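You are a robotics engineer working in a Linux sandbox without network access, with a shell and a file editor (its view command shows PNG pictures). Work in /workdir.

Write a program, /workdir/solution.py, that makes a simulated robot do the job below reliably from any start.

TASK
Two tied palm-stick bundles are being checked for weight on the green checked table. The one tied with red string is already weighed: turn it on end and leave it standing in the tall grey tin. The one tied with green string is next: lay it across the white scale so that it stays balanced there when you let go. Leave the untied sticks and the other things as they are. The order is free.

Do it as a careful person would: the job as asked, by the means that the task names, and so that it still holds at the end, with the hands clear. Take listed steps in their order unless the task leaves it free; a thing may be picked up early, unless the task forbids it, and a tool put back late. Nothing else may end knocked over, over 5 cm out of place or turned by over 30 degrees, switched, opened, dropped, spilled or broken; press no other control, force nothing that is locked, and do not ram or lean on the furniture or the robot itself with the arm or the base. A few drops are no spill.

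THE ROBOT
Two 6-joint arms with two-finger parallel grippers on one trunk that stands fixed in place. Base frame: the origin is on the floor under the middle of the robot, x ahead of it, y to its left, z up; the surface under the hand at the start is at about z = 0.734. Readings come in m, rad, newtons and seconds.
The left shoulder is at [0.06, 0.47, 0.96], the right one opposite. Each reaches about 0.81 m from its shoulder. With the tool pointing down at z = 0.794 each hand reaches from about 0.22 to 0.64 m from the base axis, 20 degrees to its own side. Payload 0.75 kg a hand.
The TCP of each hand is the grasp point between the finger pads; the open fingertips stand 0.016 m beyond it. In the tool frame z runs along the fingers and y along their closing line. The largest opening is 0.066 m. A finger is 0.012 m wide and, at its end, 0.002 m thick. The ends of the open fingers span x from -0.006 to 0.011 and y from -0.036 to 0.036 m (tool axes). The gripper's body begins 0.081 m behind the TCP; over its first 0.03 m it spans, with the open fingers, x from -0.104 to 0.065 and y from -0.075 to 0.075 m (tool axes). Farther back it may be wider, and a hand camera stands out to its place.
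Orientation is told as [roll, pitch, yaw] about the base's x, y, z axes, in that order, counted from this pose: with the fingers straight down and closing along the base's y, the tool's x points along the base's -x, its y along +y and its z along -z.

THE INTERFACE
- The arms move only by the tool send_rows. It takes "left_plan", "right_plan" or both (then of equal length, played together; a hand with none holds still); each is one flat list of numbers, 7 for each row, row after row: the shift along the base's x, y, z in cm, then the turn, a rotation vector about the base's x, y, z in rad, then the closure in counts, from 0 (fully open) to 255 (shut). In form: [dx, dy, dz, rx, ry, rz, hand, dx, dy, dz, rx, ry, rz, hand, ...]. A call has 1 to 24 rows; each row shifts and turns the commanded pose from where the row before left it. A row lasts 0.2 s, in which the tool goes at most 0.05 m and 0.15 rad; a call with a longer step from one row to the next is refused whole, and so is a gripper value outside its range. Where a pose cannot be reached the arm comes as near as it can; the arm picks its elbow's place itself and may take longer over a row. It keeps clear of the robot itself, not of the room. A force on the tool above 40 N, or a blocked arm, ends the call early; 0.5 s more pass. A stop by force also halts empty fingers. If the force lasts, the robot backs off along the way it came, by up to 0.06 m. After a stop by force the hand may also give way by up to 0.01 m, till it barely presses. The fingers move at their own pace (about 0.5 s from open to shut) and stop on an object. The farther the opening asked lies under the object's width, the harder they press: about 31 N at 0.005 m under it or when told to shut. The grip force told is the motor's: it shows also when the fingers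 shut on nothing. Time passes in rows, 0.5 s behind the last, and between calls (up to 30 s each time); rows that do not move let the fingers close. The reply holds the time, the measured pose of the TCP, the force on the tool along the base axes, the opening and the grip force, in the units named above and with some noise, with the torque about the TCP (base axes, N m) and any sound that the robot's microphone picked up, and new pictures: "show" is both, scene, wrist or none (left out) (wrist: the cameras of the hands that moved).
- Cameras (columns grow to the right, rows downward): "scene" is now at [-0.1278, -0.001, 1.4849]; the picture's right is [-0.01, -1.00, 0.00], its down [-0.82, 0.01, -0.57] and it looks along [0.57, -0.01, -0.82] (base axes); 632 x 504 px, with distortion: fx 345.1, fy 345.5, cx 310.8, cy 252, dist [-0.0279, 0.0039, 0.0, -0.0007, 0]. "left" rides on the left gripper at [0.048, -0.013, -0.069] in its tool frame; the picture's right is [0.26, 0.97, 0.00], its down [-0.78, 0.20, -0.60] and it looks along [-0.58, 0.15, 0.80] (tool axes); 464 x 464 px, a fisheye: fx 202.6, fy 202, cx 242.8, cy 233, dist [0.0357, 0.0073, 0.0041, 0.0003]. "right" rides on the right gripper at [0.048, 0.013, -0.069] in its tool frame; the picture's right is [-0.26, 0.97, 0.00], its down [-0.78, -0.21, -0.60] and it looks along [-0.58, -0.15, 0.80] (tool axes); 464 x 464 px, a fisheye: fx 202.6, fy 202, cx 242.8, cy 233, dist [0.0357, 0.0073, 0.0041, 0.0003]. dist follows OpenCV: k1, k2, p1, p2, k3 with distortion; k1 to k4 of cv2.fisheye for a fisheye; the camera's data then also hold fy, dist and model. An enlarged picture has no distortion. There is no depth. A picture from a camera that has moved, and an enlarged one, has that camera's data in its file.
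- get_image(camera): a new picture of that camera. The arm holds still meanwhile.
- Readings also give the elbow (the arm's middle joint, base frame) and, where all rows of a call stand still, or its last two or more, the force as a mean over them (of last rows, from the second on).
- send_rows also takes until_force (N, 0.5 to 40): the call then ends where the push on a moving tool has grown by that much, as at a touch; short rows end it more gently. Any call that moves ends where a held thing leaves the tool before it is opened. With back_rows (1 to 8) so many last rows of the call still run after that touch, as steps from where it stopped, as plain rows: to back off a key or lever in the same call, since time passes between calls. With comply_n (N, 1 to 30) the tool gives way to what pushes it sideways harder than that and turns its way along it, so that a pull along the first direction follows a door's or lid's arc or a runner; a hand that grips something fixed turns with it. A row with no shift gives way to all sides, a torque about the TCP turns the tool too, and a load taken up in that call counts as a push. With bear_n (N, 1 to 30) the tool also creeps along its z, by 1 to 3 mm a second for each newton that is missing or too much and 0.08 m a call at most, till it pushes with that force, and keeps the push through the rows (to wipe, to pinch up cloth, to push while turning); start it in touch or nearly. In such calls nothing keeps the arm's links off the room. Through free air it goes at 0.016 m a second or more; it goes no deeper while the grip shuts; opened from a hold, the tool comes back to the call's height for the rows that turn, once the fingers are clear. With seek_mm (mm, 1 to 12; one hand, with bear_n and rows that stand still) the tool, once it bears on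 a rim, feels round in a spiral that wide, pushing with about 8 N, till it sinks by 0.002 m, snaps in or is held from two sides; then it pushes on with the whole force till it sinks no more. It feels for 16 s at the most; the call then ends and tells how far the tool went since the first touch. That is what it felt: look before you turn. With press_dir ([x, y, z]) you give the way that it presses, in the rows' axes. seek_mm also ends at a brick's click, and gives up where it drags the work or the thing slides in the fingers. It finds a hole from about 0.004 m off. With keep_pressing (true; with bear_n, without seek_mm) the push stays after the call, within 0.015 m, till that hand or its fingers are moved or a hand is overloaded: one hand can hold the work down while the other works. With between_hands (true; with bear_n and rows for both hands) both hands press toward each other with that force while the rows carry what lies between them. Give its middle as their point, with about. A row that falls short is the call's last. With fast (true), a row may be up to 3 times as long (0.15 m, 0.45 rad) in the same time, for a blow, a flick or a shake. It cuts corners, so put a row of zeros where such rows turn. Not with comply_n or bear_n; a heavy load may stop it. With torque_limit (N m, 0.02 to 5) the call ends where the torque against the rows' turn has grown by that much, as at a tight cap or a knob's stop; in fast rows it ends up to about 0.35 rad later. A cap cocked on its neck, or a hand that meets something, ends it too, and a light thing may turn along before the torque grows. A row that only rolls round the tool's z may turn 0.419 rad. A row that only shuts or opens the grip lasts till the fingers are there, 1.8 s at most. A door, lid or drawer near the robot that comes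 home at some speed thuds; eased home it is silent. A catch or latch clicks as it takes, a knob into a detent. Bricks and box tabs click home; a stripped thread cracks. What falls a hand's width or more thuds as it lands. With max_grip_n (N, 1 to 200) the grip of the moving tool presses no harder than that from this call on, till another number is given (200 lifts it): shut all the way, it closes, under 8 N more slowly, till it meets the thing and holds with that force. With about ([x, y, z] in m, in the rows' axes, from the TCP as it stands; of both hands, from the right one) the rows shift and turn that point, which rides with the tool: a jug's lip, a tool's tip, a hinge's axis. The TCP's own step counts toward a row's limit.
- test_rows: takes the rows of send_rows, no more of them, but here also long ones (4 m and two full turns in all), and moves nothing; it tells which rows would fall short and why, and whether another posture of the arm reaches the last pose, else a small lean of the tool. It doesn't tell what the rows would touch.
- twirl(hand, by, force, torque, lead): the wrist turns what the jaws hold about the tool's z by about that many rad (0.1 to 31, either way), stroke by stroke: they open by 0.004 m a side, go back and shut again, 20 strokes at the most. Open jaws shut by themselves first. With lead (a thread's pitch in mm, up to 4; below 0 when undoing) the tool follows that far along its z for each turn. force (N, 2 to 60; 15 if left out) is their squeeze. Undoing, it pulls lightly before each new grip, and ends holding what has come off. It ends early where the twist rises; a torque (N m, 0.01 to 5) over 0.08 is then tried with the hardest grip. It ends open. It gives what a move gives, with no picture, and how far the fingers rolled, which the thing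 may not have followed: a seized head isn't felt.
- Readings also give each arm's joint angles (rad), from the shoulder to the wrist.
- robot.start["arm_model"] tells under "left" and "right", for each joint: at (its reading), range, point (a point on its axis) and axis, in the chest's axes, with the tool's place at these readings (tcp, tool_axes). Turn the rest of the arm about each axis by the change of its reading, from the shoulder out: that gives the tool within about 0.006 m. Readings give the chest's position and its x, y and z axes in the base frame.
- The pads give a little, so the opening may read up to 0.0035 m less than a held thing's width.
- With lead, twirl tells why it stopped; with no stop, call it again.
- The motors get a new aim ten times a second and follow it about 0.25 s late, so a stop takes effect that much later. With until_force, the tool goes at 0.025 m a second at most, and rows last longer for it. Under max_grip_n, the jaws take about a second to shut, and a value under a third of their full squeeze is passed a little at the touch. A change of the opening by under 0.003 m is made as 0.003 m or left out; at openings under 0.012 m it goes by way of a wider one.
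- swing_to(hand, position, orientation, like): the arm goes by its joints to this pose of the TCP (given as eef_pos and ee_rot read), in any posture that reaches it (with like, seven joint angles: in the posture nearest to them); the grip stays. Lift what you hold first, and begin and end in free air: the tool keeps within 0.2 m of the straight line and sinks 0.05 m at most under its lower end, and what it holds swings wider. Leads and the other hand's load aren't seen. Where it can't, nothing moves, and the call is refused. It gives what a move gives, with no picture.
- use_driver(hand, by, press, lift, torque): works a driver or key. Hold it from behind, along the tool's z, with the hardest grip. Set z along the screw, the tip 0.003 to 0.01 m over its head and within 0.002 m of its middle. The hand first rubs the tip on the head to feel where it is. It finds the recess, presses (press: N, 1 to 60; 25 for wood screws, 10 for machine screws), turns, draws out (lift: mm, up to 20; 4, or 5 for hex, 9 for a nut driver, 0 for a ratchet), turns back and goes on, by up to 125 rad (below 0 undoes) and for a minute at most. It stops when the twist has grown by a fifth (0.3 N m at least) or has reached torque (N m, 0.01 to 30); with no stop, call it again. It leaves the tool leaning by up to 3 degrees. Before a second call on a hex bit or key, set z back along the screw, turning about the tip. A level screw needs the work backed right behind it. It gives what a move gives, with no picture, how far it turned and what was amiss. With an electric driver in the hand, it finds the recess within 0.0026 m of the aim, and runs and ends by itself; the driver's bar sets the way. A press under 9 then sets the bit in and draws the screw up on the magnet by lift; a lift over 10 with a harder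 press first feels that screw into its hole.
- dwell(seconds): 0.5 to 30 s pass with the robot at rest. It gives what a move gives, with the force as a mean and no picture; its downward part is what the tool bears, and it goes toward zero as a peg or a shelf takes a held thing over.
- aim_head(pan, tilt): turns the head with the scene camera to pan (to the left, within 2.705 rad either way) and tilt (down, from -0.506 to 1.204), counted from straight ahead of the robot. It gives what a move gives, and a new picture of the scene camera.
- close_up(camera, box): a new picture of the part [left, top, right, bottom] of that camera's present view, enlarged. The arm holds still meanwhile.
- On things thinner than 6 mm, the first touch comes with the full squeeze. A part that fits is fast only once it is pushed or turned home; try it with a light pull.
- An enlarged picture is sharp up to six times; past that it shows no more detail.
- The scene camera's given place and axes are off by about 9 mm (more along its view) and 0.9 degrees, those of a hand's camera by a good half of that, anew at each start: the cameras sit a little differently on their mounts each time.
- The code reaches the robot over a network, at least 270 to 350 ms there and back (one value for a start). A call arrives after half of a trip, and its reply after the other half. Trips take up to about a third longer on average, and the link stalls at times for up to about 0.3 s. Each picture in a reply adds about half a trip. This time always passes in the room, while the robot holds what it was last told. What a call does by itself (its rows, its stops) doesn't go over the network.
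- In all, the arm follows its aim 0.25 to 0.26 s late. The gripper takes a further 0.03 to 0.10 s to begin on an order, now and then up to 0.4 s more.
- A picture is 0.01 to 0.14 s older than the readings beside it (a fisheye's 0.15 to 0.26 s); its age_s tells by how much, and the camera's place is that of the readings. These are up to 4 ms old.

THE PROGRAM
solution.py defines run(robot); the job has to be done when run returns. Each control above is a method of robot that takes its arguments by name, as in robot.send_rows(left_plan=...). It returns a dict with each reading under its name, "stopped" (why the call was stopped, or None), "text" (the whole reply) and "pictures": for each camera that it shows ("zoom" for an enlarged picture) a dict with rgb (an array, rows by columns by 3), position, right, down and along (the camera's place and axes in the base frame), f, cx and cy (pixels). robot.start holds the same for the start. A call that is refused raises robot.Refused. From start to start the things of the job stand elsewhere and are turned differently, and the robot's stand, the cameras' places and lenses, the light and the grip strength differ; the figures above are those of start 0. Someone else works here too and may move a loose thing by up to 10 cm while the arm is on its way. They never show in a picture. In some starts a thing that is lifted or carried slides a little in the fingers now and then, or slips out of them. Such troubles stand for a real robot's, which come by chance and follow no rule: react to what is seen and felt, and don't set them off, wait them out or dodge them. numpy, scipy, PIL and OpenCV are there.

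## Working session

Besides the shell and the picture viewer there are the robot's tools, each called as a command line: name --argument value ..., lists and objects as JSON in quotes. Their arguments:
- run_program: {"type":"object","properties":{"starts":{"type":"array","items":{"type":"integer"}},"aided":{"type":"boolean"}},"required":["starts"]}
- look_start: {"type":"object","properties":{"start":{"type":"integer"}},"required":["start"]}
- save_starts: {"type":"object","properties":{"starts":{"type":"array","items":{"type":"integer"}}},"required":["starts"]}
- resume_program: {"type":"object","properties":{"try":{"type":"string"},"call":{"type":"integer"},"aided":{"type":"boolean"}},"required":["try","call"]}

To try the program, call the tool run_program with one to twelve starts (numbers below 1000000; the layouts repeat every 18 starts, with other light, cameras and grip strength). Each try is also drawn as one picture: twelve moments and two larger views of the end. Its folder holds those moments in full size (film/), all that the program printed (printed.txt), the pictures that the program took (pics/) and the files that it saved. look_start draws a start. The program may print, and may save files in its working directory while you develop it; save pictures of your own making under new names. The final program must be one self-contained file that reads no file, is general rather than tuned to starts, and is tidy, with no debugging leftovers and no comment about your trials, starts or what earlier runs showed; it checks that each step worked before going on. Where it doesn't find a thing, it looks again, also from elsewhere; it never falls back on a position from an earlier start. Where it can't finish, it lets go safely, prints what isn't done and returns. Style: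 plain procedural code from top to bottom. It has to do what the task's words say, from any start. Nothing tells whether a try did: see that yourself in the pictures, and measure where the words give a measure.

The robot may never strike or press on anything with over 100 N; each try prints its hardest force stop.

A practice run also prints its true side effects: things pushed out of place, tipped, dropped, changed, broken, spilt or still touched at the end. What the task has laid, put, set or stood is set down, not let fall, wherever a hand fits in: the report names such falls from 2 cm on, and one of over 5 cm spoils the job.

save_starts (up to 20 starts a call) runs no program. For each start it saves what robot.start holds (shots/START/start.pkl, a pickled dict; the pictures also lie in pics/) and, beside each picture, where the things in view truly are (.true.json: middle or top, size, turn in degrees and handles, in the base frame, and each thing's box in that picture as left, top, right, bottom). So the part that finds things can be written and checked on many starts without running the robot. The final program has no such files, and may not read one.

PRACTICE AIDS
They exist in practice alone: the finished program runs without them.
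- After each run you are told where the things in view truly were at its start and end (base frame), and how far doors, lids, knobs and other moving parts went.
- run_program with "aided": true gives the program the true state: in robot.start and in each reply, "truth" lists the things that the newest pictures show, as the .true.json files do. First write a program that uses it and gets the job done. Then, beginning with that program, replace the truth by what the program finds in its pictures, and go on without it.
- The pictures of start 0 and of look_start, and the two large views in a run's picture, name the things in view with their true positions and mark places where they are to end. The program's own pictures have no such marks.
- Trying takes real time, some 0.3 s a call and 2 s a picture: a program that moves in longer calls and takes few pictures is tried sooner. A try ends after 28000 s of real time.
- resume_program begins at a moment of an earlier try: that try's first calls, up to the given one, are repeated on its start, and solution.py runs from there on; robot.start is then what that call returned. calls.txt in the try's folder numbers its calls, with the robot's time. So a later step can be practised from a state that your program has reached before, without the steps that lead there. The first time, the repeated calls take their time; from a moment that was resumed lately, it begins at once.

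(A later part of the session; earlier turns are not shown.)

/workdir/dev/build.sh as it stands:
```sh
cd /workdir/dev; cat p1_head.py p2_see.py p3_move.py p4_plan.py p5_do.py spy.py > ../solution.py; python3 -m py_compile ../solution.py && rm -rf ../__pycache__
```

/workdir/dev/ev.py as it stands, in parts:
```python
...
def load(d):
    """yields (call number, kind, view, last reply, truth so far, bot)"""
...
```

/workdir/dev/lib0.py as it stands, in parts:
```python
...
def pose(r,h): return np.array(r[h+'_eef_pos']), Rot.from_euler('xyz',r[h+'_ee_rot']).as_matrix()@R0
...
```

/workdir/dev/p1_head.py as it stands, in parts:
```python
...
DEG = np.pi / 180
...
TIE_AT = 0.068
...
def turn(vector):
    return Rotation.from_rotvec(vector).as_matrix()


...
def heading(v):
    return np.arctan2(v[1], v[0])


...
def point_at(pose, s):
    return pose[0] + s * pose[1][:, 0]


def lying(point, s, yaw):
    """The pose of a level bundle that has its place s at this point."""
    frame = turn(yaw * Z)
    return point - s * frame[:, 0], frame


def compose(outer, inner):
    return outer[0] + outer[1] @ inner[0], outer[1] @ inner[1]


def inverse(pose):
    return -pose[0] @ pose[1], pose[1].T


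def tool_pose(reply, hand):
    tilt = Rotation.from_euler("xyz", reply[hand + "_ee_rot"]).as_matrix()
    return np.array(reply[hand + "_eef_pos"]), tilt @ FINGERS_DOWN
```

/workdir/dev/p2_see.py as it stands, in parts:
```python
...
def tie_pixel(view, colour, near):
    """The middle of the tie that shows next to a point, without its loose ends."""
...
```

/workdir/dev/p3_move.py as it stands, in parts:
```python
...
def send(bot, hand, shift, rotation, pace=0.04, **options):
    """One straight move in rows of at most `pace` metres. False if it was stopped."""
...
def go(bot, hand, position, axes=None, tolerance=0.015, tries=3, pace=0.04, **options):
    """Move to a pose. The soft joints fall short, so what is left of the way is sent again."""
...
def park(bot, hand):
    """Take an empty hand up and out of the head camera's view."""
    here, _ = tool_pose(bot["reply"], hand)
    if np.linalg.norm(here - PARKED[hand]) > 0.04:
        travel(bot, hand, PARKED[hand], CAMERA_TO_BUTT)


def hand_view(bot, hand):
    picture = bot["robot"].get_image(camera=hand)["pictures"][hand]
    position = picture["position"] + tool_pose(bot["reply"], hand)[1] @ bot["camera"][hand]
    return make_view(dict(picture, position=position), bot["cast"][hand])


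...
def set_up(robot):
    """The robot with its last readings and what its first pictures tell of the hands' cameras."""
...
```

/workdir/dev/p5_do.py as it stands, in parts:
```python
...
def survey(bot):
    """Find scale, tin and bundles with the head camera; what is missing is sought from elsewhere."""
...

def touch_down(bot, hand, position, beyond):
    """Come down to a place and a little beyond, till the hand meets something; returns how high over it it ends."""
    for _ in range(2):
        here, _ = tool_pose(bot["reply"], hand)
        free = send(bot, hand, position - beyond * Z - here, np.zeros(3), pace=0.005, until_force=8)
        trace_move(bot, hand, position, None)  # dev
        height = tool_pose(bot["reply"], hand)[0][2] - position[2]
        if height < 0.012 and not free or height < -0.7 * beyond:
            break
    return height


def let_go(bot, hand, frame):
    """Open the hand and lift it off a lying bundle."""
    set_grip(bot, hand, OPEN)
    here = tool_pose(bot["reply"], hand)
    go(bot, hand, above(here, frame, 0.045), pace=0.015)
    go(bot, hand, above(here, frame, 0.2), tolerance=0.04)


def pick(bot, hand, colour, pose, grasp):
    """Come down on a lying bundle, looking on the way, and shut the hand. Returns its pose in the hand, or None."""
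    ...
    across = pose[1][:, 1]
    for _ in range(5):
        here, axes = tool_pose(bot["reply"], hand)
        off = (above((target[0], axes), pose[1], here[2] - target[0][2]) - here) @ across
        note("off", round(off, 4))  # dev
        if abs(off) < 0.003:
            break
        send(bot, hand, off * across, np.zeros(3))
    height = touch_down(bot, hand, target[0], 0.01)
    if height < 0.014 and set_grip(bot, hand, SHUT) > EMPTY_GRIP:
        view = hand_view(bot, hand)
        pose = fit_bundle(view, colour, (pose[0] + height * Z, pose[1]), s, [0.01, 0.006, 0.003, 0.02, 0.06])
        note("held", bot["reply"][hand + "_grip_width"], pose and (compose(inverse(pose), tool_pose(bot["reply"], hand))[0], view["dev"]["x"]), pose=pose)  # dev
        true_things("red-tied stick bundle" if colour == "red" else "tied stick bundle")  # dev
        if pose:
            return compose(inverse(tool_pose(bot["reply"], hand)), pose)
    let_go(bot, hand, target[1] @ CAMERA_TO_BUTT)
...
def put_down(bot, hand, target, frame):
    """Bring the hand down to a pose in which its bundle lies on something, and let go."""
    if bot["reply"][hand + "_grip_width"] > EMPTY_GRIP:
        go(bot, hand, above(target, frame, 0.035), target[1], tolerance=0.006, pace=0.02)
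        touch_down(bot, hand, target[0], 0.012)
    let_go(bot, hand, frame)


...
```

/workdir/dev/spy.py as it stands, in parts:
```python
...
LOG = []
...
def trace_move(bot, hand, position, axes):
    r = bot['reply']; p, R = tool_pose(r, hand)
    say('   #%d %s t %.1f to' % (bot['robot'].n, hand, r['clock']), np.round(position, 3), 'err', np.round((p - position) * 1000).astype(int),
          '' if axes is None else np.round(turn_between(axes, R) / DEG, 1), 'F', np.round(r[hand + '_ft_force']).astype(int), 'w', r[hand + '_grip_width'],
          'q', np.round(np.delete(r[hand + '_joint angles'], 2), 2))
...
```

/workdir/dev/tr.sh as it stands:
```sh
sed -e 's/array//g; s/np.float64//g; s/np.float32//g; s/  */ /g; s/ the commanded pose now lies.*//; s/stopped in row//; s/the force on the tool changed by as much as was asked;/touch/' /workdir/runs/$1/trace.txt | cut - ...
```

```bash
cd /workdir; cat dev/e4.py dev/vw.py; ls runs/007_start3 runs/007_start3/pics | head -80; sh dev/tr.sh 007_start3 170 | head -90
```

```text
def run(robot):
    bot = set_up(robot)
    things = survey(bot)
    for colour, hand, name, pitch in (('red', 'right', 'red-tied stick bundle', 24), ('green', 'left', 'tied stick bundle', 24)):
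        for s, roll in ((0.17, 0), (0.19, 0), (0.21, 0), (0.23, 10), (0.25, 12), (0.27, 17)):
            roll = roll if hand == 'right' else -roll
            grasp = np.array([s, pitch * DEG, roll * DEG])
            held = pick(bot, hand, colour, things[colour], grasp)
            if not held:
                print(colour, s, 'no pick'); continue
            taken = tool_pose(bot['reply'], hand); pose = compose(taken, held)
            out = []
            t = [t for t in LOG[-2][2]['truth'] if t['name'] == name][0]
            strue = 0.2415 + (taken[0] - t['centre']) @ turn((t['yaw'] + 90) * DEG * Z)[:, 0]
            row0 = tie_pixel(hand_view(bot, hand), colour, point_at(pose, TIE_AT))[1]
            go(bot, hand, taken[0] + 0.035 * Z, tolerance=0.008, pace=0.02)
            for force in (200, 16, 8, 4):
                send(bot, hand, np.zeros(3), np.zeros(3), max_grip_n=force); robot.dwell(seconds=1.0)
                tie = tie_pixel(hand_view(bot, hand), colour, point_at(compose(tool_pose(bot['reply'], hand), held), TIE_AT))
                out.append((force, bot['reply'][hand + '_gripper_force'], None if tie is None else round(tie[1] - row0)))
                if tie is None or abs(tie[1] - row0) > 10: break
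            print(colour, 'want', s, 'seen %.3f read %.3f' % (inverse(held)[0][0], strue), 'roll', roll, 'w', bot['reply'][hand + '_grip_width'], out)
            touch_down(bot, hand, taken[0], 0.012)
            send(bot, hand, np.zeros(3), np.zeros(3), max_grip_n=200)
            let_go(bot, hand, things[colour][1])
            things[colour] = lying(np.r_[point_at(pose, s)[:2], things[colour][0][2]], s, heading(pose[1][:, 0]))
        park(bot, hand)
from ev import *
# python3 vw.py RUN COLS SCALE n1 n2 ...   (my call numbers); draws the noted poses
d=runs(sys.argv[1])[0]; want=[int(a) for a in sys.argv[4:]]; k=float(sys.argv[3])
L=pickle.load(open(d+'/log.pkl','rb')); N={}; n=0
for name,kw,r in L:
    if name=='note': N.setdefault(n,[]).append(kw)
    elif name!='start': n+=1
tiles=[]
for n,kind,v,T,bot in load(d):
    if n in want:
        im=canvas(v,k)
        for kw in N.get(n,[]):
            draw_bundle(im,v,kw.get('pose'),k); draw_tin(im,v,kw.get('tin'),k); draw_scale(im,v,kw.get('scale'),k)
        tiles.append(label(im,'%d %s'%(n,kind)))
sheet(tiles,int(sys.argv[2]))
runs/007_start3:
calls.txt
film
film.png
log.pkl
pics
printed.txt
solution.py
trace.txt

runs/007_start3/pics:
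000_left.json
000_left.png
000_right.json
000_right.png
000_scene.json
000_scene.png
007_scene.json
007_scene.png
008_zoom.json
008_zoom.png
010_right.json
010_right.png
013_right.json
013_right.png
015_right.json
015_right.png
026_right.json
026_right.png
028_right.json
028_right.png
031_right.json
031_right.png
042_right.json
042_right.png
044_right.json
044_right.png
046_right.json
046_right.png
056_right.json
056_right.png
060_right.json
060_right.png
062_right.json
062_right.png
073_right.json
073_right.png
075_right.json
075_right.png
078_right.json
078_right.png
091_right.json
091_right.png
093_right.json
093_right.png
096_right.json
096_right.png
109_left.json
109_left.png
113_left.json
113_left.png
116_left.json
116_left.png
120_left.json
120_left.png
121_left.json
121_left.png
127_left.json
127_left.png
136_left.json
136_left.png
139_left.json
139_left.png
142_left.json
142_left.png
146_left.json
146_left.png
147_left.json
147_left.png
153_left.json
 #1 left t 3.4 to [0.266 0.224 1.118] err [ 1 -3 0] [0.9 2.2 0.2] F [ 9 -13 9] w 0.066 q [ 0.87 -0.08 1.47 0.01 1.78 -0.69]
 #2 left t 6.7 to [0.25 0.38 1.12] err [0 1 5] [-0.7 2.4 -0. ] F [10 -6 7] w 0.066 q [ 0.41 -0.44 1.78 0.03 1.83 -2.72]
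 #3 right t 9.9 to [ 0.26 -0.266 1.124] err [ 4 6 -2] [-0.2 1.9 -0.3] F [11 12 8] w 0.066 q [ 0.79 -0.19 1.57 0.01 1.78 -0.77]
 #4 right t 13.2 to [ 0.23 -0.33 1.13] err [ 0 -3 4] [ 0.3 1.7 -0.2] F [10 9 8] w 0.066 q [ 0.66 -0.42 1.74 0.02 1.84 -2.48]
#6 survey head {'scale': (([ 0.528, -0.102, 0.758]), 0), 'tin': ([ 0.5141, -0.321 , 0.9405]), 'red': (([ 0.3405, -0.1025, 0.775 ]), 2), 'green': (([0.2949, 0.0721, 0.757 
 #7 right t 18.6 to [ 0.426 -0.098 0.985] err [ -9 -12 -4] [-0.5 0.7 0.5] F [-12 -15 -3] w 0.066 q [ 0.91 0.35 1.41 -0.35 1.14 -2.16]
#8 sight (([ 0.4915, -0.0746, 0.775 ]), (2.5), ([0.0009, 0.0168, 0.0002]))
 #9 right t 20.6 to [ 0.448 -0.075 0.885] err [0 3 0] [-0.2 -0. 0.1] F [-12 -16 0] w 0.066 q [ 0.91 0.6 1.33 -0.39 0.97 -2.09]
#10 sight (([ 0.4922, -0.0827, 0.7746]), (2.3), ([ 0.01 , -0.0023, 0.0002]))
 #11 right t 22.5 to [ 0.474 -0.083 0.82 ] err [ 1 3 -1] [ 0. -0.2 -0. ] F [-13 -15 4] w 0.066 q [ 0.86 0.74 1.32 -0.42 0.83 -2.08]
#12 sight (([ 0.4916, -0.0884, 0.7743]), (1.9), ([ 0.0167, -0.008 , 0.0004]))
#12 off -0.0083
#13 off -0.0016
 #14 STOPPED  5 (right hand): touch
 #14 right t 25.9 to [ 0.492 -0.088 0.775] err [-11 0 31] F [ 9 10 -3] w 0.066 q [ 0.84 0.75 1.36 -0.43 0.77 -2.07]
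 #15 STOPPED  6 (right hand): touch
 #15 right t 27.9 to [ 0.492 -0.088 0.775] err [-10 -1 20] F [ 2 2 -4] w 0.066 q [ 0.84 0.77 1.36 -0.44 0.76 -2.06]
 #17 right t 30.6 to [ 0.462 -0.09 0.839] err [ 1 0 -8] F [14 16 -8] w 0.066 q [ 0.86 0.67 1.4 -0.42 0.83 -2.07]
 #18 right t 32.5 to [ 0.4 -0.09 0.994] err [ 3 3 -3] F [ 0 -2 -10] w 0.066 q [ 0.97 0.39 1.32 -0.36 1.22 -2.13]
 #19 right t 33.8 to [ 0.446 -0.098 0.985] err [-5 -2 22] [ 1.2 -1.1 -0.1] F [-14 -16 -6] w 0.066 q [ 0.89 0.4 1.25 -0.34 1.2 -2.2 ]
 #20 right t 34.8 to [ 0.446 -0.098 0.985] err [0 2 2] [ 0.4 -0.1 0.5] F [-12 -12 -2] w 0.066 q [ 0.88 0.44 1.25 -0.34 1.18 -2.2 ]
#21 sight (([ 0.5129, -0.0753, 0.7749]), (2.7), ([0.0014, 0.0206, 0.0002]))
 #22 right t 37.0 to [ 0.469 -0.075 0.885] err [ 1 -1 -2] [-0.1 0.7 -0.2] F [-13 -15 1] w 0.066 q [ 0.87 0.65 1.26 -0.36 0.99 -2.16]
#23 sight (([ 0.5133, -0.0832, 0.7746]), (2.3), ([ 0.0093, -0.007 , 0.0003]))
 #24 right t 38.9 to [ 0.495 -0.083 0.82 ] err [-1 2 2] [ 0.4 -0.5 0.3] F [-2 0 5] w 0.066 q [ 0.83 0.77 1.26 -0.4 0.84 -2.13]
#25 sight (([ 0.5124, -0.0885, 0.7744]), (2.0), ([ 0.017 , -0.0056, 0.0005]))
#25 off -0.0078
#26 off 0.0013
 #27 STOPPED  5 (right hand): touch
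 #27 right t 42.4 to [ 0.512 -0.088 0.775] err [-14 -4 34] F [ 1 1 -3] w 0.066 q [ 0.81 0.77 1.29 -0.4 0.8 -2.13]
 #28 STOPPED  3 (right hand): touch
 #28 right t 43.8 to [ 0.512 -0.088 0.775] err [-14 -4 34] F [2 2 0] w 0.066 q [ 0.81 0.77 1.29 -0.4 0.8 -2.13]
 #30 right t 46.5 to [ 0.481 -0.093 0.854] err [ 3 -1 -13] F [16 18 -6] w 0.066 q [ 0.83 0.69 1.32 -0.39 0.87 -2.14]
 #31 right t 48.3 to [ 0.419 -0.093 1.009] err [ 3 3 -1] F [ 0 -1 -9] w 0.066 q [ 0.93 0.41 1.23 -0.34 1.27 -2.19]
 #32 right t 49.6 to [ 0.466 -0.097 0.985] err [-5 -4 22] [ 1.5 -1.1 0.2] F [-15 -17 -5] w 0.066 q [ 0.85 0.44 1.19 -0.32 1.2 -2.24]
 #33 right t 50.7 to [ 0.466 -0.097 0.985] err [1 2 0] [ 0.4 -0.2 -0. ] F [-15 -19 -6] w 0.066 q [ 0.85 0.5 1.17 -0.33 1.2 -2.24]
#34 sight (([ 0.5338, -0.0762, 0.775 ]), (2.7), ([-0.0006, 0.0216, 0.0001]))
 #35 right t 52.7 to [ 0.49 -0.076 0.885] err [-2 1 3] [-0.3 0.4 -0.1] F [-16 -16 0] w 0.066 q [ 0.84 0.69 1.17 -0.35 1.02 -2.2 ]
#36 sight (([ 0.5343, -0.0831, 0.7747]), (2.4), ([ 0.0081, -0.0056, 0.0003]))
 #37 right t 54.6 to [ 0.516 -0.083 0.82 ] err [-2 -1 -1] [0.1 0.2 0.2] F [-14 -14 3] w 0.066 q [ 0.8 0.82 1.17 -0.37 0.88 -2.19]
#38 sight (([ 0.5329, -0.0891, 0.7745]), (2.0), ([ 0.0115, -0.0068, 0.0005]))
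#38 off -0.0057
#39 off -0.0024
 #40 STOPPED  4 (right hand): touch
 #40 right t 57.9 to [ 0.533 -0.089 0.775] err [-14 -2 32] F [-8 -9 -2] w 0.066 q [ 0.78 0.83 1.18 -0.37 0.85 -2.19]
 #41 STOPPED  3 (right hand): touch
 #41 right t 59.4 to [ 0.533 -0.089 0.775] err [-12 1 34] F [6 6 1] w 0.066 q [ 0.78 0.83 1.18 -0.37 0.84 -2.19]
 #43 right t 62.1 to [ 0.503 -0.089 0.854] err [ 1 1 -14] F [18 17 -6] w 0.066 q [ 0.81 0.75 1.22 -0.36 0.9 -2.19]
 #44 right t 64.0 to [ 0.441 -0.089 1.009] err [ 5 3 -4] F [ 0 -2 -9] w 0.066 q [ 0.9 0.48 1.13 -0.33 1.28 -2.24]
 #45 right t 65.2 to [ 0.487 -0.105 0.991] err [-1 4 6] [ 0.1 -0.1 -0.2] F [18 19 4] w 0.066 q [ 0.77 0.44 1.23 -0.18 1.05 -2.3 ]
#46 sight (([ 0.5575, -0.0764, 0.7752]), (2.2), ([-0.0065, 0.0119, 0.0004]))
 #47 right t 67.2 to [ 0.514 -0.085 0.891] err [-4 -3 26] [ 2.1 -1.6 0. ] F [2 2 6] w 0.066 q [ 0.75 0.57 1.3 -0.19 0.81 -2.29]
 #48 right t 68.3 to [ 0.514 -0.085 0.891] err [-1 -3 -5] [ 0.1 0.3 -0.1] F [-17 -17 -1] w 0.066 q [ 0.75 0.64 1.27 -0.2 0.82 -2.29]
#49 sight (([ 0.5553, -0.0864, 0.7751]), (1.5), ([-0.0043, -0.0122, 0.0006]))
 #50 right t 70.1 to [ 0.538 -0.095 0.826] err [-5 2 -1] [-0.5 0.5 -0. ] F [-17 -15 4] w 0.066 q [ 0.72 0.77 1.24 -0.21 0.72 -2.28]
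#51 sight (([ 0.552 , -0.0911, 0.7755]), (1.0), ([-0.0082, -0.0076, 0.0008]))
#51 off -0.0059
#52 off -0.0021
 #53 STOPPED  3 (right hand): touch
 #53 right t 73.2 to [ 0.552 -0.092 0.781] err [-13 -7 36] F [ 9 7 -2] w 0.066 q [ 0.7 0.78 1.24 -0.22 0.7 -2.29]
 #54 STOPPED  3 (right hand): touch
 #54 right t 74.7 to [ 0.552 -0.092 0.781] err [-12 -6 37] F [2 2 0] w 0.066 q [ 0.7 0.78 1.24 -0.22 0.69 -2.29]
 #56 right t 77.4 to [ 0.521 -0.098 0.862] err [ 1 1 -14] F [20 17 -5] w 0.066 q [ 0.73 0.7 1.28 -0.21 0.76 -2.28]
 #57 right t 79.3 to [ 0.459 -0.098 1.017] err [5 2 0] F [ 0 -2 -9] w 0.066 q [ 0.81 0.42 1.19 -0.2 1.15 -2.28]
 #58 right t 80.5 to [ 0.507 -0.107 0.992] err [-6 0 28] [ 2.1 -2. -0.3] F [4 3 7] w 0.066 q [ 0.73 0.42 1.21 -0.14 1.02 -2.34]
 #59 right t 81.6 to [ 0.507 -0.107 0.992] err [-2 -1 -6] [-0.4 0.4 0.3] F [-14 -11 -3] w 0.066 q [ 0.72 0.47 1.21 -0.13 1.02 -2.36]
#60 sight (([ 0.5781, -0.0786, 0.7754]), (1.9), ([-0.0118, 0.0063, 0.0004]))
 #61 right t 83.6 to [ 0.535 -0.09 0.892] err [-1 0 -2] [-0.3 0.5 0.3] F [-18 -15 0] w 0.066 q [ 0.71 0.68 1.19 -0.14 0.84 -2.35]
#62 sight (([ 0.576 , -0.0866, 0.7754]), (1.4), ([-0.0109, -0.0077, 0.0006]))
 #63 right t 85.4 to [ 0.558 -0.098 0.827] err [ 0 -2 2] [ 0.1 0.1 -0.2] F [-20 -15 3] w 0.066 q [ 0.67 0.8 1.17 -0.14 0.72 -2.36]
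#64 sight (([ 0.5691, -0.093 , 0.7761]), (0.6), ([-0.0265, -0.015 , 0.0006]))
#64 off -0.0045
#65 off -0.0046
#66 off 0.0011
 #67 STOPPED  4 (right hand): touch
 #67 right t 89.8 to [ 0.569 -0.095 0.782] err [ -7 -10 34] F [ 9 7 -2] w 0.066 q [ 0.66 0.82 1.19 -0.14 0.67 -2.37]
 #68 STOPPED  3 (right hand): touch
 #68 right t 91.3 to [ 0.569 -0.095 0.782] err [ -7 -10 34] F [-7 -6 0] w 0.066 q [ 0.66 0.82 1.19 -0.15 0.67 -2.36]
 #70 right t 94.0 to [ 0.545 -0.105 0.862] err [ 3 1 -15] F [21 16 -6] w 0.066 q [ 0.68 0.74 1.22 -0.15 0.74 -2.35]
 #71 right t 95.3 to [ 0.545 -0.105 0.862] err [ 0 -1 0] F [19 15 -6] w 0.066 q [ 0.68 0.71 1.23 -0.15 0.76 -2.35]
 #72 right t 97.2 to [ 0.483 -0.105 1.017] err [ 1 4 -2] F [ 0 0 -9] w 0.066 q [ 0.77 0.43 1.18 -0.16 1.1 -2.31]
 #73 right t 98.4 to [ 0.527 -0.112 0.994] err [-4 -3 24] [ 1.3 -1.4 -0.1] F [-18 -14 -5] w 0.066 q [ 0.66 0.44 1.19 -0.03 0.98 -2.43]
 #74 right t 99.5 to [ 0.527 -0.112 0.994] err [2 0 1] [ 0.4 -0.2 -0.1] F [-19 -15 -6] w 0.066 q [ 0.66 0.48 1.18 -0.03 0.96 -2.43]
#75 sight (([ 0.6012, -0.08 , 0.7755]), (1.5), ([-0.0134, -0.0002, 0.0004]))
 #76 right t 101.5 to [ 0.558 -0.097 0.894] err [-2 -5 1] [ 0. 0.3 -0. ] F [-16 -11 0] w 0.066 q [ 0.64 0.68 1.19 -0.02 0.77 -2.45]
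#77 sight (([ 0.5954, -0.0892, 0.776 ]), (0.7), ([-0.0293, -0.0136, 0.0006]))
 #78 right t 103.3 to [ 0.578 -0.106 0.829] err [-1 -1 -1] [-0. -0. 0.4] F [-20 -13 3] w 0.066 q [ 0.62 0.82 1.16 -0.01 0.65 -2.47]
#79 sight (([ 0.5846, -0.0954, 0.7766]), (-0.5), ([-0.0456, -0.0203, 0.0003]))
#79 off -0.0057
#80 off -0.0028
```

```bash
cd /workdir; cat runs/007_start3/printed.txt; python3 - <<'E'
import pickle, json
L=pickle.load(open('runs/007_start3/log.pkl','rb'))
for t in L[0][2]['truth']: print(t)
E
ls shots | head -30; cat dev/ev.py
```

```text
red 0.17 no pick
red 0.19 no pick
red 0.21 no pick
red 0.23 no pick
red 0.25 no pick
red 0.27 no pick
green want 0.17 seen 0.171 read 0.161 roll 0 w 0.0422 [(200, 32.9, 14)]
green want 0.19 seen 0.196 read 0.182 roll 0 w 0.0446 [(200, 32.7, 26)]
green want 0.21 seen 0.210 read 0.197 roll 0 w 0.0465 [(200, 32.1, 5), (16, 17.9, 18)]
green want 0.23 seen 0.231 read 0.217 roll -10 w 0.0502 [(200, 33.4, -2), (16, 18.2, 20)]
green want 0.25 seen 0.255 read 0.234 roll -12 w 0.0524 [(200, 32.9, -3), (16, 17.5, -2), (8, 7.6, None)]
green want 0.27 seen 0.272 read 0.253 roll -17 w 0.0 [(200, 23.7, None)]
{'name': 'red-tied stick bundle', 'centre': [0.574, -0.1, 0.775], 'size': [0.084, 0.483, 0.036], 'yaw': -90.0, 'tilt': 0, 'foot_top_z': [0.755, 0.795]}
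{'name': 'tall stick tin', 'centre': [0.508, -0.32, 0.836], 'size': [0.1, 0.1, 0.19], 'yaw': -90.0, 'tilt': 1, 'foot_top_z': [0.74, 0.932]}
{'name': 'tied stick bundle', 'centre': [0.526, 0.125, 0.759], 'size': [0.11, 0.483, 0.038], 'yaw': -81.0, 'tilt': 0, 'foot_top_z': [0.74, 0.778]}
{'name': 'bundle scale pan', 'top': [0.538, -0.1, 0.758], 'size': [0.146, 0.14], 'yaw': -90.0}
{'name': 'raffia tail', 'centre': [0.322, 0.049, 0.749], 'corners': [[0.351, 0.064, 0.765], [0.351, 0.064, 0.765], [0.29, 0.032, 0.744], [0.29, 0.032, 0.744]], 'top_z': 0.765}
{'name': 'raffia tail', 'centre': [0.328, 0.118, 0.743], 'corners': [[0.346, 0.096, 0.75], [0.325, 0.156, 0.741], [0.325, 0.156, 0.741], [0.33, 0.094, 0.743]], 'top_z': 0.75}
{'name': 'bundle scale tare button', 'centre': [0.434, -0.155, 0.759], 'handles': [[0.434, -0.155, 0.761]], 'moves': 'slides', 'axis': [0.0, 0.0, -1.0], 'now': -0.0, 'shut_open': [0.0, 0.002]}
{'name': 'raffia tail', 'centre': [0.418, 0.063, 0.748], 'corners': [[0.471, 0.06, 0.743], [0.367, 0.065, 0.767], [0.367, 0.065, 0.767], [0.471, 0.06, 0.743]], 'top_z': 0.767}
{'name': 'bundle scale', 'centre': [0.52, -0.1, 0.749], 'size': [0.17, 0.22, 0.018], 'yaw': -90.0, 'tilt': 0, 'foot_top_z': [0.74, 0.758]}
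0
1
10
11
12
13
14
15
16
17
2
3
4
5
6
7
8
9
import pickle, glob, time, sys, cam
exec(''.join(open('/workdir/dev/'+f).read() for f in sorted(glob.glob1('/workdir/dev','p[0-9]_*.py'))))
np.set_printoptions(precision=3,suppress=True,linewidth=220)
def load(d):
    """yields (call number, kind, view, last reply, truth so far, bot)"""
    L=pickle.load(open(d+'/log.pkl','rb'))
    class R: start=L[0][2]
    bot=set_up(R); T={}; n=0
    for name,kw,r in L:
        if name=='note': continue
        if name!='start': n+=1
        for t in r.get('truth',[]): T[t['name']]=t
        if 'left_eef_pos' in r: bot['reply']=r
        if name=='close_up':
            p=r['pictures']['zoom']; yield n,'scene',make_view(p,colour_cast(p)),dict(T),bot
        elif name=='get_image' and kw['camera']!='scene':
            h=kw['camera']; p=r['pictures'][h]
            yield n,h,make_view(dict(p,position=p['position']+tool_pose(bot['reply'],h)[1]@bot['camera'][h]),bot['cast'][h]),dict(T),bot
def true_pose(T,colour):
    t=T['red-tied stick bundle' if colour=='red' else 'tied stick bundle']; F=turn((t['yaw']+90)*DEG*Z)
    return np.array(t['centre'])-0.2415*F[:,0],F
def line(im,v,pts,k,col):
    cv2.polylines(im,[(((project(v,pts)+.5)*k-.5)*16).clip(-1e6,1e6).astype(np.int32)],False,col,1,cv2.LINE_AA,4)
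def canvas(v,k): return cv2.resize(v['rgb'],None,fx=k,fy=k,interpolation=cv2.INTER_CUBIC if k>=1 else cv2.INTER_AREA)
def draw_bundle(im,v,pose,k,c='red',dots=True):
    if pose is None: return
    m,sw,w=silhouette(v,c,pose,np.arange(0,0.48,0.01))
    for sd in (-1,1): line(im,v,m+sd*w[:,None]*sw,k,(0,255,255))
    if dots and 'dev' in v:
        for uv in project(v,v['dev']['edges']): cv2.circle(im,tuple(((uv+.5)*k).astype(int)),1,(255,0,255),-1)
        cv2.circle(im,tuple(((v['dev']['tie']+.5)*k).astype(int)),2,(0,0,255),-1)
def draw_tin(im,v,c,k):
    if c is not None: a=np.linspace(0,2*np.pi,60); line(im,v,c+TIN_RADIUS*np.c_[np.cos(a),np.sin(a),0*a],k,(255,255,0))
def draw_scale(im,v,sc,k):
    if sc is None: return
    c=np.array([[1,1],[1,-1],[-1,-1],[-1,1],[1,1]])*SCALE_HALF; pts=np.vstack([np.linspace(a,b,10) for a,b in zip(c,c[1:])])
    line(im,v,sc[0]+np.c_[pts,0*pts[:,0]]@sc[1].T,k,(255,0,0))
def sheet(tiles,cols,out='/tmp/a.png'):
    H=max(t.shape[0] for t in tiles); W=max(t.shape[1] for t in tiles)
    tiles=[np.pad(t,((0,H-t.shape[0]),(0,W-t.shape[1]),(0,0))) for t in tiles]; tiles+=[0*tiles[0]]*(-len(tiles)%cols)
    cam.save(out,np.vstack([np.hstack(tiles[i:i+cols]) for i in range(0,len(tiles),cols)]))
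def label(im,s): cv2.putText(im,s,(4,14),0,0.5,(255,255,0),1); return im
def runs(*pre): return [d for p in pre for d in sorted(glob.glob(f'/workdir/runs/{p}*'))]
```

View /workdir/runs/007_start3/pics/008_zoom.png

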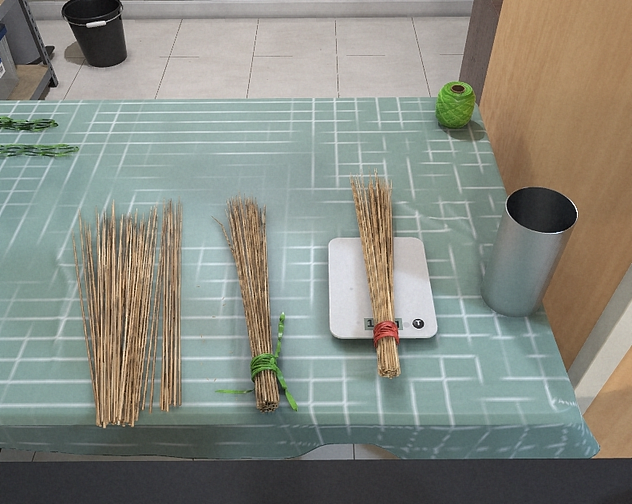

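```bash
cd /workdir/dev; python3 - <<'E'
import re
s=open('p5_do.py').read()
a=s.index('def touch_down'); b=s.index('def let_go')
s=s[:a]+'''def touch_down(bot, hand, position, gap=0.012):
    """Come down to just over a place, then feel for the ground; returns how high over the place it ends."""
    go(bot, hand, position + gap * Z, tolerance=0.006, tries=2, pace=0.01)
    rows = [0, 0, 0, 0, 0, 0, bot["closure"][hand]] * 8
    bot["reply"] = bot["robot"].send_rows(**{hand + "_plan": rows}, bear_n=2, press_dir=[0, 0, -1])
    trace_move(bot, hand, position, None)  # dev
    return tool_pose(bot["reply"], hand)[0][2] - position[2]


'''+s[b:]
s=s.replace('touch_down(bot, hand, target[0], 0.01)','touch_down(bot, hand, target[0])').replace('touch_down(bot, hand, target[0], 0.012)','touch_down(bot, hand, target[0])')
open('p5_do.py','w').write(s)
E
cat > e5.py <<'E'

def run(robot):
    bot = set_up(robot)
    things = survey(bot)
    for colour, hand, name, pitch in (('red', 'right', 'red-tied stick bundle', 26), ('green', 'left', 'tied stick bundle', 20)):
        for s, roll in ((0.21, 0), (0.23, 0), (0.25, 4), (0.27, 6)):
            roll = roll if hand == 'right' else -roll
            grasp = np.array([s, pitch * DEG, roll * DEG])
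            held = pick(bot, hand, colour, things[colour], grasp)
            if not held:
                print(colour, s, 'no pick'); continue
            taken = tool_pose(bot['reply'], hand); pose = compose(taken, held)
            out = []
            t = [t for l in LOG[-4:] if l[0] != 'note' for t in l[2].get('truth', []) if t['name'] == name][-1]
            strue = 0.2415 + (taken[0] - t['centre']) @ turn((t['yaw'] + 90) * DEG * Z)[:, 0]
            row0 = tie_pixel(hand_view(bot, hand), colour, point_at(pose, TIE_AT))[1]
            w = bot['reply'][hand + '_grip_width']
            go(bot, hand, taken[0] + 0.025 * Z, tolerance=0.008, pace=0.02)
            for force in (200, 17, 12):
                send(bot, hand, np.zeros(3), np.zeros(3), max_grip_n=force); robot.dwell(seconds=1.0)
                tie = tie_pixel(hand_view(bot, hand), colour, point_at(compose(tool_pose(bot['reply'], hand), held), TIE_AT))
                out.append((round(bot['reply'][hand + '_gripper_force']), None if tie is None else round(tie[1] - row0)))
                if tie is None or abs(tie[1] - row0) > 8: break
            h = touch_down(bot, hand, taken[0])
            print(colour, s, 'seen %.3f read %.3f z %.4f' % (inverse(held)[0][0], strue, taken[0][2]), 'w', w, out, 'down %.4f' % h)
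            send(bot, hand, np.zeros(3), np.zeros(3), max_grip_n=200)
            let_go(bot, hand, things[colour][1])
            things[colour] = lying(np.r_[point_at(pose, s)[:2], things[colour][0][2]], s, heading(pose[1][:, 0]))
        park(bot, hand)
E
cat p1_head.py p2_see.py p3_move.py p4_plan.py p5_do.py e5.py spy.py > ../solution.py
```

```text
(no output)
```

run_program --starts '[1,3,15]' --aided true

```text
start 1: the program ran to its end; ended at 277 s after 207 calls; force stops 0; side effects: none; picture: runs/008_start1/film.png
truly, at the start (base frame, m): red-tied stick bundle middle [0.574, -0.1, 0.775], turned -90.0 degrees; tall stick tin middle [0.568, -0.29, 0.835], turned -133.0 degrees; tied stick bundle middle [0.526, 0.125, 0.759], turned -81.0 degrees; bundle scale pan top [0.538, -0.1, 0.758], turned -90.0 degrees; raffia tail middle [0.322, 0.049, 0.749]; raffia tail middle [0.328, 0.118, 0.743]; bundle scale tare button middle [0.434, -0.155, 0.759], slid to -0.0 (shut 0.0, open 0.002); raffia tail middle [0.418, 0.063, 0.748]; bundle scale middle [0.52, -0.1, 0.749], turned -90.0 degrees
truly, at the end (base frame, m): red-tied stick bundle middle [0.581, -0.103, 0.775], turned -90.0 degrees; tall stick tin middle [0.568, -0.29, 0.835], turned -133.0 degrees; tied stick bundle middle [0.535, 0.122, 0.759], turned -82.0 degrees; bundle scale pan top [0.538, -0.1, 0.758], turned -90.0 degrees; palm stick middle [0.479, 0.344, 0.753], turned -77.0 degrees; palm stick middle [0.478, 0.349, 0.75], turned -95.0 degrees; palm stick middle [0.471, 0.365, 0.749], turned -72.0 degrees; palm stick middle [0.468, 0.362, 0.745], turned -76.0 degrees; palm stick middle [0.477, 0.308, 0.752], turned -81.0 degrees; palm stick middle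 [0.481, 0.316, 0.754], turned -80.0 degrees; palm stick middle [0.483, 0.328, 0.754], turned -77.0 degrees; palm stick middle [0.474, 0.327, 0.747], turned -78.0 degrees; palm stick middle [0.484, 0.35, 0.748], turned -75.0 degrees; palm stick middle [0.476, 0.313, 0.751], turned -82.0 degrees; palm stick middle [0.488, 0.324, 0.75], turned -81.0 degrees; palm stick middle [0.494, 0.361, 0.748], turned -74.0 degrees
truly, parts that move: bundle scale tare button slides from 0 (shut) to 2 (open) mm: -0 at the start, -0 to -0 on the way, -0 at the end
red 0.21 seen 0.220 read 0.210 z 0.7736 w 0.0473 [(33, -5), (18, None)] down 0.0062
red 0.23 seen 0.236 read 0.228 z 0.7735 w 0.0496 [(32, -1), (17, 0), (14, 1)] down 0.0027
red 0.25 no pick
red 0.27 no pick
green 0.21 seen 0.215 read 0.202 z 0.7554 w 0.0467 [(33, -2), (18, 9)] down 0.0138
green 0.23 seen 0.236 read 0.218 z 0.7552 w 0.0484 [(33, -4), (18, None)] down 0.0043
green 0.25 seen 0.254 read 0.235 z 0.7570 w 0.0505 [(33, -2), (17, -1), (13, 0)] down 0.0153
green 0.27 no pick

start 3: the program ran to its end; ended at 264 s after 196 calls; force stops 0; side effects: none; picture: runs/008_start3/film.png
truly, at the start (base frame, m): red-tied stick bundle middle [0.574, -0.1, 0.775], turned -90.0 degrees; tall stick tin middle [0.508, -0.32, 0.836], turned -90.0 degrees; tied stick bundle middle [0.526, 0.125, 0.759], turned -81.0 degrees; bundle scale pan top [0.538, -0.1, 0.758], turned -90.0 degrees; raffia tail middle [0.322, 0.049, 0.749]; raffia tail middle [0.328, 0.118, 0.743]; bundle scale tare button middle [0.434, -0.155, 0.759], slid to -0.0 (shut 0.0, open 0.002); raffia tail middle [0.418, 0.063, 0.748]; bundle scale middle [0.52, -0.1, 0.749], turned -90.0 degrees
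truly, at the end (base frame, m): red-tied stick bundle middle [0.576, -0.08, 0.775], turned -92.0 degrees; tall stick tin middle [0.508, -0.32, 0.836], turned -90.0 degrees; tied stick bundle middle [0.549, 0.117, 0.76], turned -83.0 degrees; bundle scale pan top [0.538, -0.1, 0.758], turned -90.0 degrees; palm stick middle [0.479, 0.344, 0.753], turned -77.0 degrees; palm stick middle [0.478, 0.349, 0.75], turned -95.0 degrees; palm stick middle [0.471, 0.365, 0.749], turned -72.0 degrees; palm stick middle [0.468, 0.362, 0.745], turned -76.0 degrees; palm stick middle [0.477, 0.308, 0.752], turned -81.0 degrees; palm stick middle [0.481, 0.316, 0.754], turned -80.0 degrees; palm stick middle [0.483, 0.328, 0.754], turned -77.0 degrees; palm stick middle [0.474, 0.327, 0.747], turned -78.0 degrees; palm stick middle [0.484, 0.35, 0.748], turned -75.0 degrees; palm stick middle [0.476, 0.313, 0.751], turned -82.0 degrees; palm stick middle [0.488, 0.324, 0.75], turned -81.0 degrees; palm stick middle [0.494, 0.361, 0.748], turned -74.0 degrees
truly, parts that move: bundle scale tare button slides from 0 (shut) to 2 (open) mm: -0 at the start, -0 to -0 on the way, -0 at the end
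red 0.21 no pick
red 0.23 no pick
red 0.25 no pick
red 0.27 no pick
green 0.21 seen 0.215 read 0.199 z 0.7558 w 0.0465 [(33, 7), (17, 9)] down 0.0122
green 0.23 seen 0.234 read 0.217 z 0.7557 w 0.0487 [(33, -5), (18, 19)] down 0.0041
green 0.25 seen 0.254 read 0.234 z 0.7572 w 0.0505 [(32, -7), (17, -5), (14, 17)] down 0.0109
green 0.27 seen 0.276 read 0.253 z 0.7584 w 0.0533 [(33, -6), (17, -6), (14, -6)] down 0.0111

start 15: the program ran to its end; ended at 247 s after 181 calls; force stops 0; side effects: none; picture: runs/008_start15/film.png
truly, at the start (base frame, m): red-tied stick bundle middle [0.574, -0.1, 0.775], turned -90.0 degrees; tall stick tin middle [0.59, -0.316, 0.836], turned 66.0 degrees; tied stick bundle middle [0.501, 0.083, 0.759], turned -91.0 degrees; bundle scale pan top [0.538, -0.1, 0.758], turned -90.0 degrees; raffia tail middle [0.294, 0.054, 0.738]; raffia tail middle [0.305, 0.109, 0.743]; raffia tail middle [0.384, 0.04, 0.748]; bundle scale tare button middle [0.434, -0.155, 0.759], slid to -0.0 (shut 0.0, open 0.002); bundle scale middle [0.52, -0.1, 0.749], turned -90.0 degrees
truly, at the end (base frame, m): red-tied stick bundle middle [0.576, -0.102, 0.775], turned -89.0 degrees; tall stick tin middle [0.59, -0.316, 0.836], turned 66.0 degrees; tied stick bundle middle [0.511, 0.067, 0.76], turned -90.0 degrees; bundle scale pan top [0.538, -0.1, 0.758], turned -90.0 degrees; palm stick middle [0.479, 0.344, 0.753], turned -77.0 degrees; palm stick middle [0.478, 0.349, 0.75], turned -95.0 degrees; palm stick middle [0.471, 0.365, 0.749], turned -72.0 degrees; palm stick middle [0.468, 0.362, 0.745], turned -76.0 degrees; palm stick middle [0.481, 0.316, 0.754], turned -80.0 degrees; palm stick middle [0.477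, 0.308, 0.752], turned -81.0 degrees; palm stick middle [0.483, 0.328, 0.754], turned -77.0 degrees; palm stick middle [0.474, 0.327, 0.747], turned -78.0 degrees; palm stick middle [0.484, 0.35, 0.748], turned -75.0 degrees; palm stick middle [0.476, 0.313, 0.751], turned -82.0 degrees; palm stick middle [0.488, 0.324, 0.75], turned -81.0 degrees; palm stick middle [0.487, 0.378, 0.746], turned -72.0 degrees
truly, parts that move: bundle scale tare button slides from 0 (shut) to 2 (open) mm: -0 at the start, -0 to -0 on the way, -0 at the end
red 0.21 no pick
red 0.23 no pick
red 0.25 no pick
red 0.27 no pick
green 0.21 seen 0.209 read 0.189 z 0.7577 w 0.0458 [(32, 4), (16, 7), (13, 8)] down 0.0051
green 0.23 seen 0.234 read 0.212 z 0.7572 w 0.0484 [(32, -4), (17, None)] down 0.0077
green 0.25 seen 0.254 read 0.233 z 0.7593 w 0.0508 [(32, -2), (16, -2), (13, -1)] down 0.0076
green 0.27 seen 0.265 read 0.260 z 0.7605 w 0.0542 [(32, None)] down 0.0015
```

```bash
cd /workdir; sh dev/tr.sh 008_start3 150 | head -48; echo; sh dev/tr.sh 008_start15 150 | sed -n 6,24p
```

```text
 #1 left t 3.5 to [0.266 0.224 1.118] err [ 1 -3 0] [0.9 2.2 0.2] F [ 9 -12 9] w 0.066 q [ 0.87 -0.08 1.47 0.01 1.78 -0.69]
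 #2 left t 6.8 to [0.25 0.38 1.12] err [0 1 5] [-0.7 2.3 0.1] F [10 -6 7] w 0.066 q [ 0.41 -0.45 1.78 0.03 1.83 -2.72]
 #3 right t 10.1 to [ 0.26 -0.266 1.124] err [ 3 5 -2] [-0.3 1.9 -0.2] F [11 13 8] w 0.066 q [ 0.79 -0.19 1.57 0.01 1.78 -0.78]
 #4 right t 13.5 to [ 0.23 -0.33 1.13] err [ 0 -2 4] [ 0.5 1.8 -0.1] F [11 7 9] w 0.066 q [ 0.66 -0.42 1.74 0.03 1.84 -2.48]
#6 survey head {'scale': (([ 0.528, -0.102, 0.758]), 0), 'tin': ([ 0.5142, -0.3208, 0.9405]), 'red': (([ 0.3413, -0.0991, 0.775 ]), 0), 'green': (([0.
 #7 right t 18.9 to [ 0.467 -0.099 0.985] err [-11 -10 -6] [-0.6 0.4 0.6] F [-12 -16 -4] w 0.066 q [ 0.86 0.44 1.29 -0.37 1.14 -2.18]
#8 sight (([ 0.5318, -0.076 , 0.775 ]), (2.7), ([0.0004, 0.0468, 0.0001]))
 #9 right t 21.0 to [ 0.488 -0.076 0.885] err [1 2 1] [ 0.2 -0.1 -0.2] F [-15 -16 1] w 0.066 q [ 0.86 0.67 1.21 -0.4 0.97 -2.15]
#10 sight (([ 0.5335, -0.0835, 0.7746]), (2.4), ([ 0.0096, -0.005 , 0.0002]))
 #11 right t 22.8 to [ 0.515 -0.083 0.82 ] err [ 1 1 -2] [-0. 0.4 -0. ] F [-17 -16 3] w 0.066 q [ 0.8 0.82 1.18 -0.41 0.86 -2.15]
#12 sight (([ 0.5328, -0.0894, 0.7744]), (2.1), ([ 0.0143, -0.006 , 0.0004]))
#12 off -0.0069
#13 off -0.0018
 #14 right t 25.9 to [ 0.533 -0.089 0.787] err [-2 -3 7] F [-17 -15 4] w 0.066 q [ 0.77 0.87 1.17 -0.41 0.8 -2.17]
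 #15 right t 26.9 to [ 0.533 -0.089 0.787] err [ 1 -1 1] F [-17 -17 5] w 0.066 q [ 0.77 0.89 1.14 -0.42 0.8 -2.17]
 #16 right t 29.4 to [ 0.533 -0.089 0.775] err [2 1 1] F [-14 -13 8] w 0.0657 q [ 0.77 0.92 1.14 -0.43 0.78 -2.15]
#18 held 0.0471 None
 TRUE red-tied stick bundle [0.575, -0.095, 0.775] -91.0 0 [0.755, 0.795]
 #20 right t 34.0 to [ 0.519 -0.09 0.821] err [ -3 -2 -26] F [18 17 -9] w 0.066 q [ 0.79 0.85 1.21 -0.42 0.82 -2.14]
 #21 right t 35.3 to [ 0.519 -0.09 0.821] err [-3 -2 -6] F [-1 -3 -9] w 0.066 q [ 0.79 0.82 1.18 -0.4 0.88 -2.18]
 #22 right t 37.2 to [ 0.457 -0.09 0.976] err [7 6 2] F [-1 -2 -8] w 0.066 q [ 0.88 0.54 1.13 -0.36 1.22 -2.23]
 #23 right t 38.2 to [ 0.487 -0.099 0.985] err [-2 1 4] [-0.3 0.1 0.3] F [-3 -2 -7] w 0.066 q [ 0.83 0.53 1.1 -0.35 1.21 -2.24]
#24 sight (([ 0.5546, -0.0703, 0.7751]), (1.8), ([-0.0036, 0.0315, 0.0001]))
 #25 right t 40.2 to [ 0.511 -0.07 0.885] err [-2 -1 23] [ 2.3 -1.7 -0.3] F [-4 -6 3] w 0.066 q [ 0.83 0.68 1.12 -0.38 0.99 -2.18]
 #26 right t 41.3 to [ 0.511 -0.07 0.885] err [-1 0 -1] [ 0. -0. 0.3] F [-17 -20 -1] w 0.066 q [ 0.83 0.74 1.08 -0.38 1.02 -2.2 ]
#27 sight (([ 0.5551, -0.0776, 0.7746]), (1.4), ([ 0.0074, -0.0078, 0.0002]))
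 #28 right t 43.1 to [ 0.537 -0.078 0.82 ] err [-2 -5 1] [-0.6 0.5 0. ] F [-18 -18 3] w 0.066 q [ 0.78 0.87 1.06 -0.39 0.92 -2.19]
#29 sight (([ 0.5545, -0.0829, 0.7744]), (1.0), ([ 0.0153, -0.0062, 0.0006]))
#29 off -0.0001
 #30 right t 45.3 to [ 0.555 -0.083 0.787] err [ 1 4 -1] F [-22 -20 4] w 0.066 q [ 0.76 1. 0.93 -0.39 0.91 -2.21]
 #31 right t 47.8 to [ 0.555 -0.083 0.775] err [3 5 1] F [-11 -10 8] w 0.066 q [ 0.76 1.02 0.93 -0.39 0.88 -2.2 ]
#33 held 0.0496 None
 TRUE red-tied stick bundle [0.576, -0.085, 0.775] -93.0 0 [0.755, 0.795]
 #35 right t 53.0 to [ 0.541 -0.079 0.821] err [ -2 -5 -29] F [20 19 -8] w 0.0657 q [ 0.78 0.94 1.02 -0.39 0.91 -2.19]
 #36 right t 54.2 to [ 0.541 -0.079 0.821] err [-2 -3 -6] F [-2 -3 -9] w 0.0657 q [ 0.78 0.92 0.98 -0.37 0.99 -2.22]
 #37 right t 56.1 to [ 0.479 -0.079 0.976] err [ 7 11 2] F [-1 -2 -9] w 0.0657 q [ 0.87 0.67 0.9 -0.35 1.32 -2.26]
 #38 right t 57.4 to [ 0.507 -0.102 0.987] err [0 4 9] [ 0.1 -0.5 -0.1] F [20 21 5] w 0.0657 q [ 0.78 0.55 1.05 -0.3 1.17 -2.27]
#39 sight (([ 0.5766, -0.0621, 0.7753]), (0.8), ([-0.0086, 0.0135, 0. ]))
 #40 right t 59.5 to [ 0.533 -0.065 0.887] err [-6 -8 19] [ 1.3 -0.6 -0.2] F [-17 -18 -2] w 0.0657 q [ 0.79 0.71 1.07 -0.31 0.98 -2.22]
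 #41 right t 60.5 to [ 0.533 -0.065 0.887] err [ 2 -1 0] [ 0.7 -0.5 0.3] F [-19 -20 -1] w 0.0657 q [ 0.79 0.78 1. -0.32 0.98 -2.23]
#42 sight (([ 0.5764, -0.0701, 0.7748]), (0.4), ([ 0.0037, -0.0059, 0.0004]))
 #43 right t 62.4 to [ 0.558 -0.073 0.822] err [-2 0 0] [-0.4 0.3 0. ] F [-21 -19 4] w 0.0657 q [ 0.75 0.93 0.95 -0.32 0.91 -2.23]
#44 sight (([ 0.5763, -0.0758, 0.7747]), (0.0), ([ 0.0065, -0.0071, 0.0006]))
#44 off -0.0052
#45 off -0.0019
 #46 right t 65.6 to [ 0.576 -0.076 0.789] err [-2 -1 5] F [-23 -21 3] w 0.0657 q [ 0.73 1.02 0.87 -0.32 0.89 -2.25]
 #47 right t 68.1 to [ 0.576 -0.076 0.777] err [-1 0 -2] F [-14 -11 6] w 0.0657 q [ 0.73 1.05 0.86 -0.33 0.86 -2.24]
#49 held 0.0518 None

 #7 right t 18.8 to [ 0.456 -0.111 0.985] err [-8 -5 -2] [-0.3 0.7 0.4] F [-10 -12 -2] w 0.066 q [ 0.86 0.39 1.35 -0.37 1.13 -2.17]
#8 sight (([ 0.5341, -0.1151, 0.7745]), (0.4), ([ 0.0112, 0.0075, -0.0008]))
 #9 right t 20.8 to [ 0.49 -0.115 0.885] err [1 4 4] [ 0.6 -0.6 0.3] F [2 3 5] w 0.066 q [ 0.81 0.58 1.36 -0.41 0.89 -2.13]
#10 sight (([ 0.5401, -0.1152, 0.7739]), (-0.3), ([ 0.0263, -0.0122, -0.0004]))
 #11 right t 22.7 to [ 0.522 -0.115 0.82 ] err [-4 -3 -5] [-0.8 0.4 0.1] F [-14 -13 4] w 0.066 q [ 0.76 0.76 1.31 -0.44 0.8 -2.11]
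#12 sight (([ 0.5441, -0.1144, 0.7734]), (-1.0), ([ 0.0447, -0.013 , -0.0003]))
#12 off 0.0046
#13 off 0.0014
 #14 right t 25.9 to [ 0.544 -0.114 0.787] err [-2 0 0] F [-14 -13 4] w 0.066 q [ 0.74 0.87 1.18 -0.44 0.8 -2.14]
 #15 right t 28.4 to [ 0.544 -0.114 0.775] err [-1 1 -4] F [-14 -13 8] w 0.066 q [ 0.74 0.91 1.18 -0.44 0.77 -2.13]
#17 held 0.0466 None
 TRUE red-tied stick bundle [0.575, -0.101, 0.775] -90.0 0 [0.755, 0.795]
 #19 right t 34.5 to [ 0.527 -0.114 0.816] err [ -3 -3 -24] F [16 14 -9] w 0.0656 q [ 0.76 0.83 1.25 -0.44 0.82 -2.13]
 #20 right t 35.8 to [ 0.527 -0.114 0.816] err [-2 -2 -5] F [ 1 -1 -8] w 0.0656 q [ 0.76 0.8 1.22 -0.41 0.88 -2.16]
 #21 right t 37.7 to [ 0.465 -0.114 0.972] err [7 6 5] F [ 1 0 -7] w 0.0656 q [ 0.84 0.51 1.18 -0.36 1.21 -2.21]
 #22 right t 38.8 to [ 0.476 -0.111 0.985] err [-1 4 5] [ 0.2 -0.2 0.2] F [16 18 3] w 0.0656 q [ 0.84 0.47 1.2 -0.36 1.17 -2.22]
#23 sight (([ 0.5534, -0.1159, 0.7745]), (1.1), ([ 0.0094, 0.0197, -0.0009]))
 #24 right t 40.8 to [ 0.509 -0.116 0.885] err [-2 -3 25] [ 2. -1.5 0.2] F [2 2 6] w 0.0656 q [ 0.77 0.56 1.34 -0.38 0.9 -2.2 ]
 #25 right t 41.9 to [ 0.509 -0.116 0.885] err [ 0 -4 -5] [-0.3 0.3 -0.4] F [-14 -14 1] w 0.0656 q [ 0.77 0.63 1.31 -0.39 0.91 -2.19]
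```

```bash
cd /workdir/dev; python3 vw.py 008_start3 3 1.0 8 12 18 33 44 49
```

```text
(no output)
```

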